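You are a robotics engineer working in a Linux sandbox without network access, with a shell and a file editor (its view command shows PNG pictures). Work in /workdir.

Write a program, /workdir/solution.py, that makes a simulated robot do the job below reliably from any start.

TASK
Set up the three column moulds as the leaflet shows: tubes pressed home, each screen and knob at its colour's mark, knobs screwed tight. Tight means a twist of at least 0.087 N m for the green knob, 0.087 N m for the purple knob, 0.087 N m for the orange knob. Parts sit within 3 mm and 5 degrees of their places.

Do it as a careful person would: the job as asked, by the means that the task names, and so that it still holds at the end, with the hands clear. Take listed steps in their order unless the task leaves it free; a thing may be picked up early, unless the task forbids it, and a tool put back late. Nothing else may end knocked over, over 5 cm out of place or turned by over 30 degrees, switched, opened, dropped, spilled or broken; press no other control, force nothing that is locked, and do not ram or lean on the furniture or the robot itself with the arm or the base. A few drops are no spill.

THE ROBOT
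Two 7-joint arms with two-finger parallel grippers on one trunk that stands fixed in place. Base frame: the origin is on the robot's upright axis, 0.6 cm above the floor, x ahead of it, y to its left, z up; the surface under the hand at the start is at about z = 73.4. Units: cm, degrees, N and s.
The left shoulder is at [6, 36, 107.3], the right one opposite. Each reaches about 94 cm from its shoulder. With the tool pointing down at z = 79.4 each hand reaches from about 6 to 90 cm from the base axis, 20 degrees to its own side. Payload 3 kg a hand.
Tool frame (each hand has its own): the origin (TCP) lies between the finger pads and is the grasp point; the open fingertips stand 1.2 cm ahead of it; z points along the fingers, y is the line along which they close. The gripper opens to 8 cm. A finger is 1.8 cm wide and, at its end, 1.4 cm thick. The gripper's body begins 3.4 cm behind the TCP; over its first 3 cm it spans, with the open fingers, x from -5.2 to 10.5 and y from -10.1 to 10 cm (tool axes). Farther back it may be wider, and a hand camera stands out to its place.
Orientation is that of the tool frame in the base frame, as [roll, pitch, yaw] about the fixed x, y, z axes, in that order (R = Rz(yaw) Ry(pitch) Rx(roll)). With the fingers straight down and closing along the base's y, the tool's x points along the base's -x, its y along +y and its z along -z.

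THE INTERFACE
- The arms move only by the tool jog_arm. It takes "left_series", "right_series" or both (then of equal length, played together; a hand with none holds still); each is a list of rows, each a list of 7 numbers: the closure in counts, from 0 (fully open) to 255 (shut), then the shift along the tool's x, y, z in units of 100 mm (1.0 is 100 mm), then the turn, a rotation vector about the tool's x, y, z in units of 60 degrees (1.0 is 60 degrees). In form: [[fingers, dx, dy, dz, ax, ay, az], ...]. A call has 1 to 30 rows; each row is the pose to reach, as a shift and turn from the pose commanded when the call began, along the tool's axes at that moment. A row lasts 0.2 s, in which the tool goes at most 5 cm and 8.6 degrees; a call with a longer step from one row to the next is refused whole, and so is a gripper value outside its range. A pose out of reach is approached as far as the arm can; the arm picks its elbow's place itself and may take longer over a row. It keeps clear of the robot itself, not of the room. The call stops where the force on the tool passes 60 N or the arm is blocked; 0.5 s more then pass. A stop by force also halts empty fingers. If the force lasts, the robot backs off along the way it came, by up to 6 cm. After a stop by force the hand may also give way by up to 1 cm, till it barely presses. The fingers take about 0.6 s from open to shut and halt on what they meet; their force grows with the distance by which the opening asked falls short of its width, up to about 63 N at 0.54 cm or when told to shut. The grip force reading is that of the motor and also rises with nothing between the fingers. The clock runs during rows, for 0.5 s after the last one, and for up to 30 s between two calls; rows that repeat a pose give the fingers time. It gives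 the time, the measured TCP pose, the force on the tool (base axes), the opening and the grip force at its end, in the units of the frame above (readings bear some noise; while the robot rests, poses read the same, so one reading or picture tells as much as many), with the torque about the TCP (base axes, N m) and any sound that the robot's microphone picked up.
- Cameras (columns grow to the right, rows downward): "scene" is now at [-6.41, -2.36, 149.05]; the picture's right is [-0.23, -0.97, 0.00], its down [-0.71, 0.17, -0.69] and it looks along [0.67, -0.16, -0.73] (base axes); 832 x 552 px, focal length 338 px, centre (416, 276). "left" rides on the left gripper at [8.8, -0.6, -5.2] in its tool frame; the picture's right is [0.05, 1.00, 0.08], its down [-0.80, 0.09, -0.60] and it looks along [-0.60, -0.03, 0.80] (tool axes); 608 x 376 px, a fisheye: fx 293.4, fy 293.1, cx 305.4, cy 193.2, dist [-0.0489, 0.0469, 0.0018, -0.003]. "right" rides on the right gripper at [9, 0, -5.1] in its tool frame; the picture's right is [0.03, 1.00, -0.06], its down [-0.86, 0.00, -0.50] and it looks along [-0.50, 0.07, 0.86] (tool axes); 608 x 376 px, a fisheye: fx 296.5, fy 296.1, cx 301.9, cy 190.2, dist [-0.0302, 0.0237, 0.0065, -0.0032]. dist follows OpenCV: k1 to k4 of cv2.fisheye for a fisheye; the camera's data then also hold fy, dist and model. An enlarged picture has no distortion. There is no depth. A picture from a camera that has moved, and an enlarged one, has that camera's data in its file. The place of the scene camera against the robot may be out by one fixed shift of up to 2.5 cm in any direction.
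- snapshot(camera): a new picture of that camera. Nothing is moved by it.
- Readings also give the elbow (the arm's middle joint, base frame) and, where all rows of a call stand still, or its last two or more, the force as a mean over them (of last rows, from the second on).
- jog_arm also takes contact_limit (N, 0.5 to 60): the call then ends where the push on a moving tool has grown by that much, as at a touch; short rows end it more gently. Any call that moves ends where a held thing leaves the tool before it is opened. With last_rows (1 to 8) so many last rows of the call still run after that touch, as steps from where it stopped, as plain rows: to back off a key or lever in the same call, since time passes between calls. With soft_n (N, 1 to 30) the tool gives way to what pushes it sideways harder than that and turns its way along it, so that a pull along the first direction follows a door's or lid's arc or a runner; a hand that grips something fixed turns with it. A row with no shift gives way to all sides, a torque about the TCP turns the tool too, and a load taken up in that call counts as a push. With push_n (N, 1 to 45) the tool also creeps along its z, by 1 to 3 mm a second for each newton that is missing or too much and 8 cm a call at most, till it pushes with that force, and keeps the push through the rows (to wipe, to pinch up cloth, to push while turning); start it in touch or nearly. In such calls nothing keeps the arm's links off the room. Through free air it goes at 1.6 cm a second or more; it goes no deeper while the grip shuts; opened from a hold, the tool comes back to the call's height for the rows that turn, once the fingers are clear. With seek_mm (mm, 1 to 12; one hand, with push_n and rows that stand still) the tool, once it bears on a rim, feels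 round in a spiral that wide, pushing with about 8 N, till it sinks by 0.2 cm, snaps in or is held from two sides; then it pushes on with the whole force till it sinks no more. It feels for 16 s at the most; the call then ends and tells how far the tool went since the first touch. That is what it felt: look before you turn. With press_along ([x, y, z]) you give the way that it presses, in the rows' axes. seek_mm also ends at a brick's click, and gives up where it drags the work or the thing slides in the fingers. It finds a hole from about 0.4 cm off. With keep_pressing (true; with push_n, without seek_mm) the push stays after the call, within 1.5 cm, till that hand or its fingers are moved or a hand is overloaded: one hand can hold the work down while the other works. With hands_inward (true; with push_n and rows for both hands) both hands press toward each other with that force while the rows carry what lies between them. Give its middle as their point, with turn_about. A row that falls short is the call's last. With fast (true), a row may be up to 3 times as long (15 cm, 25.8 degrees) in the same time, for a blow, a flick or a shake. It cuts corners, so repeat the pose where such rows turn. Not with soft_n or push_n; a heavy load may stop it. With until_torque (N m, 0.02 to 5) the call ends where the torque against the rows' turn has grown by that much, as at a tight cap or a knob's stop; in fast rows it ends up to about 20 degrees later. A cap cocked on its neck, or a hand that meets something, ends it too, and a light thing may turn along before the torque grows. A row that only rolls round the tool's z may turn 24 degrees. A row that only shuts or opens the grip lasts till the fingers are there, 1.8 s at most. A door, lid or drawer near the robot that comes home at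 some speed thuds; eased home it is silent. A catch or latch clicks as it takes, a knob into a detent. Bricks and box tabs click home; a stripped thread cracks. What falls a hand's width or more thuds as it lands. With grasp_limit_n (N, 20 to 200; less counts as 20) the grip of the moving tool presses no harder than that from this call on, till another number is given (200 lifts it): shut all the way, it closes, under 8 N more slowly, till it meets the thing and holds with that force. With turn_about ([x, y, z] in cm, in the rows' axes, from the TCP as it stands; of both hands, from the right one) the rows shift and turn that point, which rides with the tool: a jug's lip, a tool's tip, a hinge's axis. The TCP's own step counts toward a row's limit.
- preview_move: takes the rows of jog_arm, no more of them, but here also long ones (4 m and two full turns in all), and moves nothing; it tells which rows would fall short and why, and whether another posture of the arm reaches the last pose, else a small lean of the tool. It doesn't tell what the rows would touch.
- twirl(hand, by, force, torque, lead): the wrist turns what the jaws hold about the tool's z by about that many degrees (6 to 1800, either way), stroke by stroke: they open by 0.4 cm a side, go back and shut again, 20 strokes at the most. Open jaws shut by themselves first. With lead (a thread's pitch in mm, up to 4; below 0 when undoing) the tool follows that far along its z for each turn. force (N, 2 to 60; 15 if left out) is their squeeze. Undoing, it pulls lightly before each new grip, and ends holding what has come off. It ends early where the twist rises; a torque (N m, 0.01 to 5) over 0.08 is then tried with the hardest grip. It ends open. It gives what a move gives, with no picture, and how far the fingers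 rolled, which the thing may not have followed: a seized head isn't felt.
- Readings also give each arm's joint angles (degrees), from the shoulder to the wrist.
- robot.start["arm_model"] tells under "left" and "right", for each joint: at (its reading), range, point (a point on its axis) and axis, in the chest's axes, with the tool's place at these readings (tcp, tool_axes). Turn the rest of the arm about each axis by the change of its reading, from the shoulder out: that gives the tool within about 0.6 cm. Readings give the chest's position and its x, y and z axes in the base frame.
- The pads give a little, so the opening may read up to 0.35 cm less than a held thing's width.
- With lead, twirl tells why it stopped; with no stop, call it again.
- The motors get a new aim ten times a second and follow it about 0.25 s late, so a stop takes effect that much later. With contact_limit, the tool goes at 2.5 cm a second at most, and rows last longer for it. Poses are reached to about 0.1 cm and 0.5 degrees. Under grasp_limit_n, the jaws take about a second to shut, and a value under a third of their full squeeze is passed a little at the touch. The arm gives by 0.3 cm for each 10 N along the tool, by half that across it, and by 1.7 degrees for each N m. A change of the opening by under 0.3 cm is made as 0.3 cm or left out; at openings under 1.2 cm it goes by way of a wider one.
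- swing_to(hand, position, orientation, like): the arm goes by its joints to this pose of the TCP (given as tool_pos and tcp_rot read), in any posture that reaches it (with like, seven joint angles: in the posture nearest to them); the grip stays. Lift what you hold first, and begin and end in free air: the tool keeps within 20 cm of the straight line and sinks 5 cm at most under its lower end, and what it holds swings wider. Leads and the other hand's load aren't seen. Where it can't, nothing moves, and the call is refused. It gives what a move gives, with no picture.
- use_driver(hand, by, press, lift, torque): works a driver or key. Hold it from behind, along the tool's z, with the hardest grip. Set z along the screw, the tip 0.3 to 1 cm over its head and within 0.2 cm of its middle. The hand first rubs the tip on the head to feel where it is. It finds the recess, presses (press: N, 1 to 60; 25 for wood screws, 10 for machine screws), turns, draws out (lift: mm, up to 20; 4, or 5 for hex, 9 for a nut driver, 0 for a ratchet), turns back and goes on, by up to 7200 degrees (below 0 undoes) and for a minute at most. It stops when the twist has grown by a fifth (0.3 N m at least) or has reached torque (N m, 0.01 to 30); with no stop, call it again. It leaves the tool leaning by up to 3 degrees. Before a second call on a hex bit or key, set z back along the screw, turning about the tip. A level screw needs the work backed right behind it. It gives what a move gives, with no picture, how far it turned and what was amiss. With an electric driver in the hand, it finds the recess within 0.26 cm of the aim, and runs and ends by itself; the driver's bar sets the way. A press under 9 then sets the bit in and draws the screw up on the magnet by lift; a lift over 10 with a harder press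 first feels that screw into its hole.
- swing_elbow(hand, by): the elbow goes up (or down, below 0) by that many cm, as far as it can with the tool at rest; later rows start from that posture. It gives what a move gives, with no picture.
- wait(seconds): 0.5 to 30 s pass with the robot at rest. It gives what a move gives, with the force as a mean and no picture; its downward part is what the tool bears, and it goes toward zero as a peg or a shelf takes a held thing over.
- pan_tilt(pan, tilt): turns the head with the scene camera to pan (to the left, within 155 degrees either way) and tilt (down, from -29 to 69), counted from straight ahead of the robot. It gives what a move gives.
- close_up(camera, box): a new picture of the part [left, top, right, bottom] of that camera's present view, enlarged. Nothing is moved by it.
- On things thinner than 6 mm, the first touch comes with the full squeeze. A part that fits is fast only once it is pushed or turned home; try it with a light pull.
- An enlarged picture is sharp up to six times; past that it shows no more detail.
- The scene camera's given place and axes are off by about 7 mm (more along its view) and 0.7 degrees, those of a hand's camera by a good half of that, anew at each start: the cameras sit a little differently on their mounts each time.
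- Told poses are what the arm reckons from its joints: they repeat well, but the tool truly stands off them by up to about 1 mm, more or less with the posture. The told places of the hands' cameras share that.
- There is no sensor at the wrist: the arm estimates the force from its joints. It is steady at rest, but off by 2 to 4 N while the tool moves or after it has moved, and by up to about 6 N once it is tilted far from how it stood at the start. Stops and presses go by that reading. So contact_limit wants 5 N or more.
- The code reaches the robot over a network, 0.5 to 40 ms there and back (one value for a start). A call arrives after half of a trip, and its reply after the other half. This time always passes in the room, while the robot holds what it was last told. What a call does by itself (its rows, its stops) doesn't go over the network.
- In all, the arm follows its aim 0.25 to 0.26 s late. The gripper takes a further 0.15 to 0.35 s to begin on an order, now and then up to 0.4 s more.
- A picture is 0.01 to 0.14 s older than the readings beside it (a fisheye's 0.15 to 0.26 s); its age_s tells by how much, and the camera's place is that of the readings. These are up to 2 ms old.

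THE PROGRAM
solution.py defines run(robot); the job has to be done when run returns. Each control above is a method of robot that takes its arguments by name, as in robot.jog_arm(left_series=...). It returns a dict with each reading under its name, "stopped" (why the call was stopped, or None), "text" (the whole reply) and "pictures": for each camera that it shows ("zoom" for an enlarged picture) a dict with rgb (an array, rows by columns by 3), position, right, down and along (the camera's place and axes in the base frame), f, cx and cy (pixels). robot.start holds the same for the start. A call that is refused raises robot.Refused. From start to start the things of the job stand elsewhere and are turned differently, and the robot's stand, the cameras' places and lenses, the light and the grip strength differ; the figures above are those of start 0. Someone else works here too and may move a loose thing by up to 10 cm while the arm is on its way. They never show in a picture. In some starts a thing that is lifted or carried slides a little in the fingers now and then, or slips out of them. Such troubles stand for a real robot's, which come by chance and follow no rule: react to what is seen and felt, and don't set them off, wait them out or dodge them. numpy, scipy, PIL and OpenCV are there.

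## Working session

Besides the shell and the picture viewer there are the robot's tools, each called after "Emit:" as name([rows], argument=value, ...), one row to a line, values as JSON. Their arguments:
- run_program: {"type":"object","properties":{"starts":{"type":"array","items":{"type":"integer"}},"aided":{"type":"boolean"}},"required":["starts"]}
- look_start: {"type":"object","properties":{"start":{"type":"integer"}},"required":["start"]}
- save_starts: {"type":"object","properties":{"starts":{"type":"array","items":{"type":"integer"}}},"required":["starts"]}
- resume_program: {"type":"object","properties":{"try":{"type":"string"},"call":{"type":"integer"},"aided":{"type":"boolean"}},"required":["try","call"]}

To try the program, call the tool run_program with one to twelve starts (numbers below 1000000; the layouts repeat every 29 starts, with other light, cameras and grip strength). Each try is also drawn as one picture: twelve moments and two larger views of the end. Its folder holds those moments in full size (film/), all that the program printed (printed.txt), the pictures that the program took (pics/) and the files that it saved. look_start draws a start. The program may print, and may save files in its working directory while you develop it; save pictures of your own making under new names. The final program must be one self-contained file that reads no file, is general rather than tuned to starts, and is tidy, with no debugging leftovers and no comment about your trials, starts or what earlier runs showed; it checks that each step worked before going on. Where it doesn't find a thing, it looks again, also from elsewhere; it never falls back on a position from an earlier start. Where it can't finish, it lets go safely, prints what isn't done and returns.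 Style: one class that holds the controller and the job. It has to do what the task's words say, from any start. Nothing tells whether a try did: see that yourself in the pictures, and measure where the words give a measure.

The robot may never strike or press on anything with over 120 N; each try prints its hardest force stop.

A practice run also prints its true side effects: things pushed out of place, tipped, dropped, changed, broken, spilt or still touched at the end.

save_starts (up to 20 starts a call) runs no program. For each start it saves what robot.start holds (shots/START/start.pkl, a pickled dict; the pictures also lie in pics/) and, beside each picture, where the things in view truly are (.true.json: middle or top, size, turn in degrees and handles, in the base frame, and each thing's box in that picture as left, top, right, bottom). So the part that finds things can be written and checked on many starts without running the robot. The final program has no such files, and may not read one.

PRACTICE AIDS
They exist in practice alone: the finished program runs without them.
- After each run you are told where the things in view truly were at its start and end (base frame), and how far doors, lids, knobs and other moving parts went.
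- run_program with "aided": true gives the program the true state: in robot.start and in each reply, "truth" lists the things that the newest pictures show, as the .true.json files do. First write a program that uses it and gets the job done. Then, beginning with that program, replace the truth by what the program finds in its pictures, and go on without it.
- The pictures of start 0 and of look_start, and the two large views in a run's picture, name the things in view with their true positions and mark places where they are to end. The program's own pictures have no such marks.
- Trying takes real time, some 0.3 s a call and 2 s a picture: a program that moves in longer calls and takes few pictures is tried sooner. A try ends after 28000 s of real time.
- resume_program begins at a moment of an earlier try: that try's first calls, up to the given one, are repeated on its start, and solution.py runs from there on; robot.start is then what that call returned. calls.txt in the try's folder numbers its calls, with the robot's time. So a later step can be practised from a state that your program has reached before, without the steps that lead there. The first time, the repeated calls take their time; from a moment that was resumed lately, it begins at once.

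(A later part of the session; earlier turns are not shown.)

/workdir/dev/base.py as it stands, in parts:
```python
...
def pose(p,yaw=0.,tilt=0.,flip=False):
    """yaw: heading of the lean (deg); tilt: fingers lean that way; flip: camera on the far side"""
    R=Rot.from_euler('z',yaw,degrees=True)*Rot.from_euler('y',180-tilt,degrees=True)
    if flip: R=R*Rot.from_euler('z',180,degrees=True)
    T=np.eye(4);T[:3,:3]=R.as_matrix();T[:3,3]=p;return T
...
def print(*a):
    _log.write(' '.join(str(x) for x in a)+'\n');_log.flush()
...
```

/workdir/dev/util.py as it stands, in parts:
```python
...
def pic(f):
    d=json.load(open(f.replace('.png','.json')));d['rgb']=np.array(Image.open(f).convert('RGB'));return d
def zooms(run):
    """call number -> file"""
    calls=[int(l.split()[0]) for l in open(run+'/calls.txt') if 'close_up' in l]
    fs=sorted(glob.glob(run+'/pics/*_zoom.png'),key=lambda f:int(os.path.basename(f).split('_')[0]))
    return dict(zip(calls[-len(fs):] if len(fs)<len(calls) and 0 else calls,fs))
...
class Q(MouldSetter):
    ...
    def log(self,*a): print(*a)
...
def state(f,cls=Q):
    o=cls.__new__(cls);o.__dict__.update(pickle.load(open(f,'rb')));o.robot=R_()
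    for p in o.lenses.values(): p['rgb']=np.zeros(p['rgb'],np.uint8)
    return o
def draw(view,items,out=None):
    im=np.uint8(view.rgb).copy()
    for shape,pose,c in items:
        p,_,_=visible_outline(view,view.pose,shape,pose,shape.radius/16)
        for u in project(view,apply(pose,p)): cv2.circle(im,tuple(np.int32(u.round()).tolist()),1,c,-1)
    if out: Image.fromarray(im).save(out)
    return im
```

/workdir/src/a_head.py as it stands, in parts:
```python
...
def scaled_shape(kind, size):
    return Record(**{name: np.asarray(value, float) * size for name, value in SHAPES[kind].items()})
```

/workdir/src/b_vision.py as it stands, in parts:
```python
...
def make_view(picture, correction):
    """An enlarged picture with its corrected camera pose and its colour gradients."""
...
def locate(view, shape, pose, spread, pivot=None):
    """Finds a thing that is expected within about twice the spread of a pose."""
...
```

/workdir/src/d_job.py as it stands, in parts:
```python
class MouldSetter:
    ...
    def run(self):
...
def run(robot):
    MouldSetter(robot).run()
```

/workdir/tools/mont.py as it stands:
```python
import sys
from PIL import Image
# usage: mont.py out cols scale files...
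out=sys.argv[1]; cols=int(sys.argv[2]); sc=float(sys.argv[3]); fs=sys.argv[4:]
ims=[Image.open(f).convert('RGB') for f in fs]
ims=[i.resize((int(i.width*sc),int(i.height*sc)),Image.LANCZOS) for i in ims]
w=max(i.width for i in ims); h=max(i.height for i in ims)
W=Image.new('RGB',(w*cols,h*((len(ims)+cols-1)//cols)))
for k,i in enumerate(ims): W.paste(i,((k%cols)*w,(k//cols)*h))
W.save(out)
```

```bash
cd /workdir && cat > tools/lg.sh <<'E'
#!/bin/bash
# lg.sh run from to
awk -F'[][ ]' -v a=$2 -v b=$3 '$2>=a && $2<=b' /workdir/runs/$1/log.txt | sed 's/  */ /g; s/ M \[[^]]*\]//; s/ q \[.*//; s/ turn \[ *-\?0\. -\?0\. -\?0\.\]//' | cut -c1-${4:-170}
E
chmod +x tools/lg.sh; cat > tools/z.py <<'E'
# z.py run cols scale calls... -> /tmp/m.png
import sys,subprocess;sys.path.insert(0,'/workdir/dev')
from util import zooms
Z=zooms('/workdir/runs/'+sys.argv[1])
subprocess.run(['python3','/workdir/tools/mont.py','/tmp/m.png',sys.argv[2],sys.argv[3]]+[Z[int(c)] if c.isdigit() else zooms('/workdir/runs/'+c.split(':')[0])[int(c.split(':')[1])] for c in sys.argv[4:]])
E
grep "examine cup" runs/017_start5/log.txt | sed 's/  */ /g' | cut -c1-70 | tr '\n' ';'; echo; tools/lg.sh 017_start3 148 185 | grep -v press; python3 tools/z.py 017_start5 3 0.6 89 104 119 017_start3:152 017_start3:161 017_start3:168
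```

```text
[46 75] examine cup sup 0.94 vis 1.00 d [ 0.06 0.06 -0.03] turn [-0. 0;[63 97] examine cup sup 0.87 vis 1.00 d [-0.02 -0.01 -0. ] turn [-0. 0;[66 104] examine cup sup 0.93 vis 1.00 d [ 0.01 -0. -0.03] turn [-0. 0;[83 125] examine cup sup 0.89 vis 1.00 d [-0.01 0.02 -0. ] turn [-0. 0;[89 142] examine cup sup 0.56 vis 1.00 d [ 0.05 -0.27 -0.01] turn [-0.;[104 165] examine cup sup 0.45 vis 1.00 d [-0.07 -0.14 -0.01] turn [0.;[119 186] examine cup sup 0.47 vis 1.00 d [-0.07 -0.11 -0.01] turn [0.;[134 209] examine cup sup 0.43 vis 1.00 d [-0.08 -0.15 -0.01] turn [0.;[149 233] examine cup sup 0.55 vis 1.00 d [ 0.04 -0.27 -0.01] turn [-0;[164 256] examine cup sup 0.50 vis 1.00 d [-0.15 -0.2 -0.02] turn [-0.;[232 368] examine cup sup 0.03 vis 1.00 d [0.1 0.14 0. ] turn [-0. 0. ;[248 396] examine cup sup 0.11 vis 0.86 d [ 0.14 -0.06 0. ] turn [ 0. ;[264 424] examine cup sup 0.11 vis 1.00 d [-0.05 0. 0. ] turn [ 0. -0.;[280 452] examine cup sup 0.13 vis 0.86 d [ 0.12 -0.01 0. ] turn [-0. ;[296 478] examine cup sup 0.02 vis 1.00 d [ 0.01 -0.23 0. ] turn [ 0. ;[312 505] examine cup sup 0.12 vis 0.86 d [ 0.18 0.02 -0. ] turn [ 0. ;
[148 229] examine tube sup 0.82 vis 0.84 d [ 0. -0.07 0. ] seat [ 0. -0.07 2.1 ]
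[148 229] MOVE tube None left -> table cost 3.1 room 2.03 [76.59 17.94 83.82] tilt 0 roll 15 => [59.08 -2.77 83.81] tilt 0 roll 15
[153 245] examine tube sup 0.75 vis 1.00 d [ 0.01 -0.05 0.04]
[157 251] gripped 4.72 [76.6, 17.9, 83.85] F [1.0, -2.1, -0.6] gap 4.72
[161 256] in hand sup 0.63 vis 0.67 d [-0.1 -0.01 -0.15] turn [-0.08 -1.16 0. ]
[164 259] lowered 1.12 [59.15, -2.83, 84.77] F [1.2, -0.2, 0.2] gap 4.6
[168 263] examine tube sup 0.32 vis 1.00 d [ 0.05 0.08 -0. ]
[168 263] SETBACK the tube did not stay where it was put
[172 270] examine tube sup 0.12 vis 0.86 d [-0.48 0.09 -0. ] seat [-0.48 0.09 2.1 ]
[173 270] examine tube sup 0.19 vis 0.92 d [-0.01 -0.05 0.7 ] turn [-7.82 2.2 0. ] seat [-0.01 -0.05 3.69]
[174 270] examine tube sup 0.11 vis 0.82 d [ 0.11 -0.02 0. ] seat [ 0.11 -0.02 2.1 ]
[175 270] examine tube sup 0.17 vis 0.86 d [ 0.15 -0. 0.12] turn [5.46 7.73 0. ] seat [ 0.15 -0. 3.08]
[183 270] SURVEY missing set() green screen [ 57.9 -46.5] 0.79; guide [ 84.5 -38.3] 0.88; guide [ 67.7 -33.7] 0.87; guide [ 60.4 -33.4] 0.87; green knob [ 61.9 -17.2] 0.8
[183 270] MOVE tube None right -> orange cost 0.3 room 3.40 [58.61 -2.29 83.82] tilt 0 roll 7 => [ 78.79 -27.95 85.79] tilt 0 roll -15Traceback (most recent call last):
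  File "/workdir/tools/z.py", line 5, in <module>
    subprocess.run(['python3','/workdir/tools/mont.py','/tmp/m.png',sys.argv[2],sys.argv[3]]+[Z[int(c)] if c.isdigit() else zooms('/workdir/runs/'+c.split(':')[0])[int(c.split(':')[1])] for c in sys.argv[4:]])
                                                                                                                            ~~~~~~~~~~~~~~~~~~~~~~~~~~~~~~~~~~~~~~~^^^^^^^^^^^^^^^^^^^^^^
KeyError: 152
```

View /tmp/m.png

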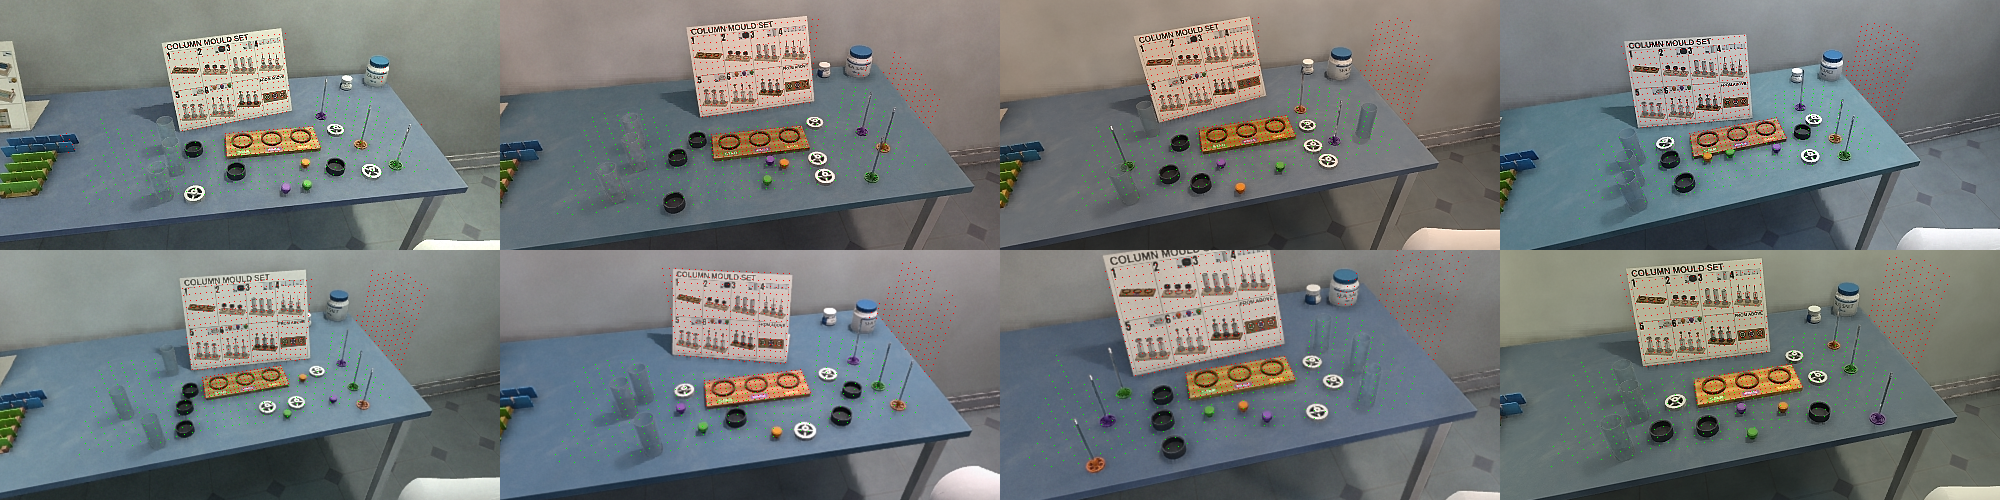

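```bash
cd /workdir && python3 tools/z.py 017_start5 4 0.6 89 104 017_start3:161 017_start3:168; sed -n 161,165p runs/017_start3/calls.txt; grep -E "^\[(16[1-4]) " runs/017_start3/log.txt | cut -c1-220; tools/lg.sh 017_start7 196 330 200 | grep -v "seat \[" 
```

```text
161 255.5 s close_up
162 257.2 s jog_arm
163 258.1 s jog_arm
164 259.2 s jog_arm
165 260.3 s jog_arm
[161 256]    in hand sup 0.63 vis 0.67 d [-0.1  -0.01 -0.15] turn [-0.08 -1.16  0.  ]
[164 259]    lowered 1.12 [59.15, -2.83, 84.77] F [1.2, -0.2, 0.2] M [0.15, 0.06, 0.06] gap 4.6 q [20, 38, 18, 101, -16, 45, -6]
[196 298] lowered 0.12 [57.37, -2.7, 84.48] F [0.1, 0.1, -0.7] gap 4.95
[200 302] examine tube sup 0.75 vis 1.00 d [ 0. 0.03 -0.02]
[200 302] MOVE tube None right -> purple cost 0.5 room 3.39 [57.39 -2.78 84.59] tilt 0 roll -15 => [ 76.02 -26.14 86.56] tilt 0 roll -15
[206 318] examine tube sup 0.73 vis 1.00 d [-0.05 0.08 -0.03]
[210 325] gripped 4.95 [57.38, -2.74, 84.56] F [-0.9, -1.3, 1.8] gap 4.91
[212 326] > stopped in row 1 (right hand): the held thing left the tool; the commanded pose is now the measured one
[212 326] SETBACK the tube slipped out of the fingers
[213 328] > heard: thud, thud
[245 377] SURVEY missing set() green screen [76.9 6.9] 0.80; guide [ 58.2 -17.8] 0.87; guide [ 55.4 -42.8] 0.84; guide [ 86.1 -39.4] 0.81; green knob [ 56.2 -33.6] 0.87; tube [87.6 -2.9] 0.57 FALLEN [
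[245 377] MOVE screen green right -> table cost 2.7 room 1.17 [76.9 6.94 89.13] tilt 12 roll -8 => [69.33 -0.14 89.14] tilt 12 roll -18
[248 384] examine screen sup 0.88 vis 1.00 d [-0.12 -0.03 -0.04]
[254 392] gripped 0.59 [76.76, 6.93, 89.09] F [-2.0, -1.2, -0.5] gap 0.55
[258 395] in hand sup 0.88 vis 0.83 d [-0.08 -0.08 0.22] turn [ 0.1 -0.99 -0.02]
[261 400] lowered -0.19 [69.45, -0.07, 89.15] F [-1.6, -0.5, 5.9] gap 0.55
[265 403] examine screen sup 0.85 vis 1.00 d [-0.12 -0.02 0.01]
[265 403] MOVE tube None left -> table cost 27.0 room -0.30 [86.34 7.73 76.99] tilt 45 roll -90 => [ 62.85 -25. 84.48] tilt 45 roll 66
[271 421] examine tube sup 0.25 vis 1.00 d [ 1.62 -1.02 -0. ] turn [-0. 0. -6.5]
[271 421] SETBACK the tube is not where it was seen
[305 470] SURVEY missing set() green screen [69.3 -0.3] 0.76; guide [ 58.2 -17.8] 0.87; guide [ 55.4 -42.8] 0.85; guide [ 86.1 -39.4] 0.82; green knob [ 56.2 -33.6] 0.87; tube [ 70.9 -21.6] 0.62 FALLE
[305 470] MOVE tube None right -> table cost 14.5 room 0.25 [ 71. -20.32 78.44] tilt 35 roll 64 => [ 66.5 -51.4 84.48] tilt 56 roll -131
[309 479] examine tube sup 0.45 vis 0.90 d [ 1.46 -1.59 -0. ] turn [ 0. 0. -0.15]
[309 479] SETBACK the tube is not where it was seen
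```

View /tmp/m.png

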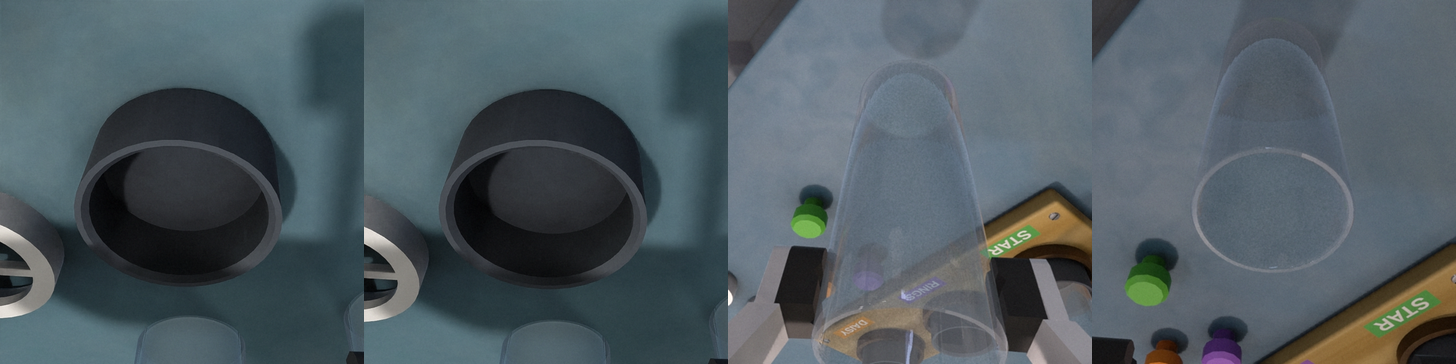

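```bash
cd /workdir && grep -h CAL runs/017_start{5,3,1,6,7}/log.txt | sed 's/  */ /g; s/array//g' | cut -c1-230; cat > /tmp/t.py <<'E'
import sys;sys.path.insert(0,'/workdir/dev')
from util import *
run='/workdir/runs/017_start5';Z=zooms(run);o=state(run+'/state_0083.pkl')
part=min(o.loose,key=lambda p:np.linalg.norm(p.pose[:2,3]-(71.9,13.2)));sh=scaled_shape('cup',o.size);ims=[]
print(part.pose[:3,3],o.table)
for c in(89,104):
    v=make_view(pic(Z[c]),o.corrections['left'])
    for sp in((0.7,0.7,0.03,0,0,0),(0.7,0.7,0.5,0,0,0)):
        f=locate(v,sh,part.pose,sp);print(f.support,f.pose[:3,3]);ims.append(draw(v,[(sh,f.pose,(255,0,0))]))
ks=sorted(Z)[7:9];ims=ims[2:]+[pic(Z[k])['rgb'] for k in ks]
Image.fromarray(np.hstack(ims)[::1]).resize((1600,400)).save('/tmp/m.png')
E
python3 /tmp/t.py; for s in 1 3 4 6 7 9 11 12 15 16 18; do awk '/MOVE/{l=/left/} l&&/examine/' runs/017_start$s/log.txt | sed 's/  */ /g' | awk '{printf "%s %s; ", substr($4,1,1), $6}'; echo; done
```

```text
[32 57] CAL 9 [ 79.23 -10. 74.43 3.96] size 1.0419 {'scene': ([ 0.33, 0.88, 1.35, -0.64, -0.12, 0.09]), 'right': ([ 0.1 , -0.19, 0.06, -0.26, 0.02, 0.05]), 'left': ([ 0.42, -0.71, -0.5 , -0.32, -0.43, 0.73])}
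[32 56] CAL 9 [ 79.2 -18.53 74.19 -2.49] size 0.9431 {'scene': ([0.1 , 0.06, 2.68, 0.32, 0.11, 0.09]), 'right': ([-0.11, -0.38, -1.01, -0.03, -0.3 , 0.12]), 'left': ([-0.17, -0.38, -0.55, 0.22, 0.21, 0.34])}
[32 58] CAL 9 [ 82.26 -14.7 73.79 2.7 ] size 0.9352 {'scene': ([ 0.84, 0.79, 0.87, -0.14, -0.37, -0.2 ]), 'right': ([-0.22, -0.23, -0.73, 0.06, -0.09, 0.06]), 'left': ([-0.55, -0.37, -0. , 0.55, -0.37, -0.04])}
[32 59] CAL 9 [ 81.53 -14.14 74.67 0.85] size 0.9262 {'scene': ([ 0.39, 0.63, -0.16, -0.47, 0.16, 0.6 ]), 'right': ([-0.09, -0.21, 1.03, -0.31, -0.16, -0.25]), 'left': ([-0.1 , 0.44, -0.07, 0.09, -0.05, -0.22])}
[32 55] CAL 8 [ 76.02 -26.14 74.38 -6.79] size 0.9906 {'scene': ([ 0.44, 0.27, 0.64, -0.07, 0.61, -0.38]), 'right': ([ 0.65, -0.13, -0.21, 0.05, -0.05, 0.11]), 'left': ([-0.01, -0.06, -0.38, 0.04, 0.5 , 0.29])}
[71.78 13.14 74.43] 74.4311563878257
0.5615384615384615 [71.83 12.87 74.41]
0.9423076923076923 [71.85 13.16 74.13]
0.4461538461538462 [71.71 13.   74.42]
0.9576923076923077 [71.84 13.16 74.12]
t 0.79; t 0.64; g 0.97; g 0.96; 
t 0.75; t 0.32; t 0.12; t 0.19; t 0.11; t 0.17; t 0.74; t 0.62; 
c 0.91; c 0.86; t 0.71; t 0.64; s 0.83; s 0.83; 
c 0.96; c 0.96; t 0.71; t 0.57; t 0.81; t 0.79; 
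t 0.78; t 0.75; t 0.25; t 0.03; t 0.15; t 0.22; t 0.03; t 0.17; t 0.04; t 0.11; t 0.04; t 0.15; t 0.06; t 0.03; t 0.15; t 0.04; t 0.16; t 0.04; t 0.15; t 0.04; t 0.16; 
t 0.67; t 0.65; t 0.81; t 0.87; g 0.88; g 0.96; 
t 0.77; t 0.71; 
s 0.73; s 0.82; 
g 0.95; g 0.96; t 0.76; t 0.88; t 0.76; t 0.79; 
t 0.71; t 0.73; g 0.96; g 0.80; 
t 0.70; t 0.86; g 0.96; g 0.96; 
```

View /tmp/m.png

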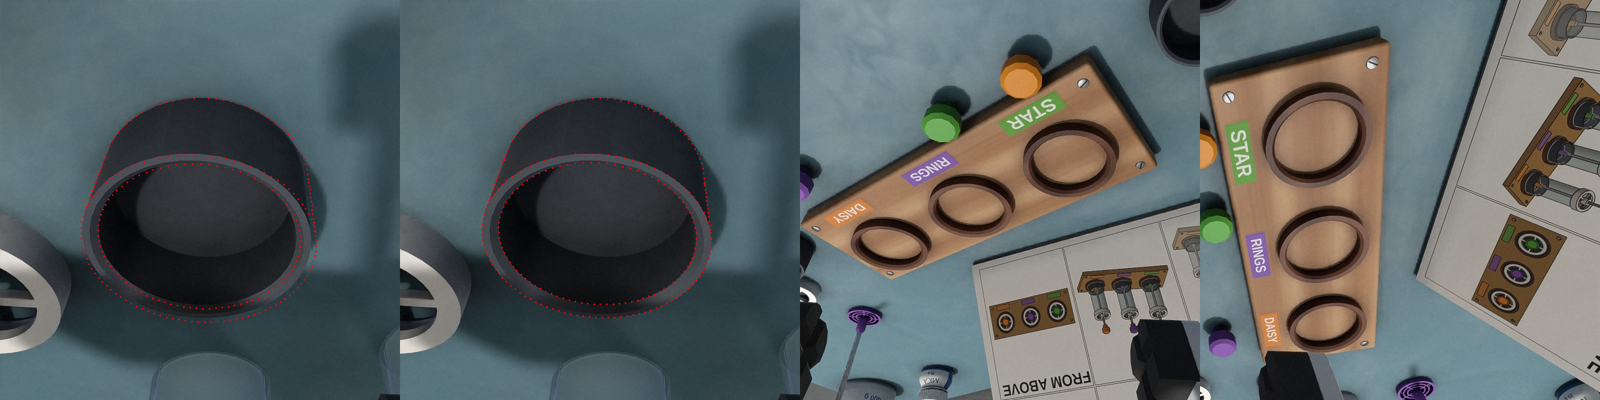

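```bash
cd /workdir && wc -l src/*.py && cat src/a_head.py
```

```text
  136 src/a_head.py
  363 src/b_vision.py
  210 src/c_plan.py
  687 src/d_job.py
   46 src/z_dev.py
 1442 total
"""Sets up the three column moulds: cups, tubes, screens, guides and knobs, in the leaflet's order.

Lengths are in cm, angles in degrees, forces in N, twists in N m. A pose is a 4 x 4 matrix. Every part is
round: its own frame has the origin in the middle of its underside and z along its axis.
"""
import itertools
from collections import Counter
from types import SimpleNamespace as Record

import cv2
import numpy as np
from scipy.optimize import least_squares
from scipy.spatial import cKDTree
from scipy.spatial.transform import Rotation

# The kit at its nominal size; the actual size is measured on the base plate.
# rims: circular edges (radius, z); walls: cylinders seen in outline (radius, z from, z to);
# solids: what blocks the view (inner radius, outer radius, z from, z to); paint: where its colour shows.
SHAPES = {
    "ring": dict(radius=3.6, height=2.5, paint=(3.4, 2.5), walls=[],
                 rims=[(3.6, 2.5), (3.16, 2.5), (3.6, 1.6), (2.96, 1.6)],
                 solids=[(2.96, 3.6, 1.6, 2.3), (3.16, 3.6, 2.2, 2.5)]),
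    "cup": dict(radius=2.91, height=2.6, paint=(1.6, 1.3), walls=[(2.91, 0.15, 2.6)],
                rims=[(2.91, 2.6), (2.54, 2.42), (2.91, 0.13)],
                solids=[(2.54, 2.91, 0.13, 2.42), (2.73, 2.91, 2.3, 2.6), (-1, 2.91, 0.13, 0.5)]),
    "tube": dict(radius=2.5, height=11.5, paint=(1.5, 6.0), walls=[(2.5, 0.2, 11.3)],
                 rims=[(2.48, 11.45), (2.3, 11.5), (2.49, 0.05)], solids=[(2.3, 2.48, 0.05, 11.45)]),
    "screen": dict(radius=2.14, height=16.5, paint=(0.25, 1.2), walls=[(0.3, 2.5, 16.3), (0.55, 0.6, 1.9)],
                   rims=[(2.14, 0.5), (1.89, 0.5), (2.14, 0.0), (0.3, 15.3), (0.205, 16.5)],
                   solids=[(1.89, 2.14, 0, 0.5), (-1, 0.55, 0, 2.0), (-1, 0.3, 0, 16.4)]),
    "guide": dict(radius=2.91, height=2.0, paint=(2.55, 1.25), walls=[(2.91, 0, 1.3), (0.9, 1.3, 2.0)],
                  rims=[(2.91, 1.3), (2.15, 1.3), (2.91, 0.0), (0.9, 2.0), (0.36, 2.0)],
                  solids=[(2.15, 2.91, 0.9, 1.3), (2.56, 2.91, 0, 1.0), (0.36, 0.9, 0.9, 2.0)]),
    "knob": dict(radius=1.37, height=2.5, paint=(0.6, 1.8), walls=[(1.37, 1.2, 2.2), (0.8, 0, 1.2)],
                 rims=[(1.37, 2.2), (1.07, 2.5), (1.37, 1.2), (0.8, 0.0)],
                 solids=[(-1, 1.37, 1.2, 2.2), (-1, 1.07, 2.1, 2.5), (-1, 0.8, 0, 1.3)]),
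}
# seat: height of the fitted part over the table; entry: how much higher it first meets the column;
# play: how far off the column's axis it may look when it is home; width: where the fingers take it;
# grips: heights on its axis for the grasp point, the best first.
STEPS = {
    "cup": Record(seat=1.6, entry=0.9, play=0.3, width=5.82, grips=(2.6, 1.8, 0.8)),
    "tube": Record(seat=2.1, entry=2.1, play=0.4, width=5.0, grips=(10.2,)),
    "screen": Record(seat=2.05, entry=11.55, play=0.5, width=0.6, grips=(14.9, 7.0)),
    "guide": Record(seat=12.7, entry=5.9, play=0.45, width=5.82, grips=(1.7, 0.3)),
    "knob": Record(seat=18.25, entry=0.4, play=1.2, width=2.7, grips=(2.0, 0.8)),
}
COLOURED = ("screen", "knob")
HUES = {"green": (-0.13, 0.77, -0.63), "purple": (0.16, -0.77, 0.62), "orange": (0.62, 0.15, -0.77)}
PLATE = Record(front=-6.5, back=4.8, side=15.4, top=1.6, label=-5.2, spacing=10.0)
THREAD = Record(pitch=0.1, travel=0.66, tight=0.087)
TABLE_HEIGHT = 73.9
WORK_AREA = Record(x=(43.0, 105.0), y=(-70.0, 38.0))

# The gripper's body and its camera, as boxes (low corner, high corner) in the tool frame.
HAND_BOXES = [((-2.4, -10.3, -6.0), (2.4, 10.3, -3.35)), ((-3.2, -10.3, -11.0), (3.2, 10.3, -5.0)),
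              ((-5.2, -2.4, -9.5), (0.0, 2.4, -5.4)), ((7.2, -2.7, -8.5), (11.7, 2.7, -3.5)),
              ((0.0, -2.7, -13.0), (11.7, 2.7, -6.5))]
FULL_GAP = 8.0
HOVER = 5.5
ARM_RADIUS = 5.5
ARM_GIVE = 0.06
LEANS = (0, 6, 12, 18, 25, 30, 35, 40, 45, 56, 125, 135)
AZIMUTH_STEP = 7.5
# How much of its margins the hand may give up to get at an awkward part.
SQUEEZE = 0.35
PARKING = {"left": ((38, 62, 112), 35), "right": ((28, -72, 112), -55)}
# Where each hand looks at the plate from to calibrate its camera: place against the plate, azimuth, lean.
VIEWPOINTS = {
    "right": [((-9, -12, 23), 0, 0), ((-10, -8, 23), 100, 0), ((-20, 0, 25), 10, 24),
              ((-9, 10, 23), 0, 0), ((-10, 4, 23), -65, 0), ((-16, 0, 24), 0, -22)],
    "left": [((-18, 14, 24), -35, 10), ((-16, 16, 24), -105, 0)],
}
UP = np.array([0.0, 0.0, 1.0])


class Setback(Exception):
    """A step did not work; the message says which."""


def frame(position=(0, 0, 0), turn=(0, 0, 0)):
    """The pose, or stack of poses, with this position and rotation vector."""
    position, turn = np.broadcast_arrays(np.asarray(position, float), np.radians(turn))
    pose = np.tile(np.eye(4), position.shape[:-1] + (1, 1))
    pose[..., :3, :3] = Rotation.from_rotvec(turn.reshape(-1, 3).copy()).as_matrix().reshape(turn.shape + (3,))
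    pose[..., :3, 3] = position
    return pose


def apply(pose, points):
    return np.asarray(points) @ np.swapaxes(pose[..., :3, :3], -1, -2) + (
        pose[:3, 3] if pose.ndim == 2 else pose[:, None, :3, 3])


def raised(pose, height):
    return frame(np.multiply.outer(height, UP)) @ pose


def unit(vectors):
    return vectors / (np.linalg.norm(vectors, axis=-1, keepdims=True) + 1e-12)


def angle_between(a, b):
    return np.degrees(np.arccos(np.clip((unit(a) * unit(b)).sum(-1), -1, 1)))


def turn_onto(a, b):
    """The shortest rotation vector that takes direction a to direction b."""
    return unit(np.cross(a, b)) * angle_between(a, b)


def wrapped(angle):
    return (angle + 180) % 360 - 180


def turn_of(pose):
    return np.degrees(Rotation.from_matrix(pose[..., :3, :3]).as_rotvec())


def grid(*axes):
    return np.stack(np.meshgrid(*axes, indexing="ij"), -1).reshape(-1, len(axes)).astype(float)


def span(half, step):
    return step * np.arange(-round(half / step), round(half / step) + 1)


def circle(radius, height, count=12, start=0.0):
    angle = start + np.linspace(0, 2 * np.pi, count, endpoint=False)
    return np.c_[radius * np.cos(angle), radius * np.sin(angle), np.full(count, height)]


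def scaled_shape(kind, size):
    return Record(**{name: np.asarray(value, float) * size for name, value in SHAPES[kind].items()})
```

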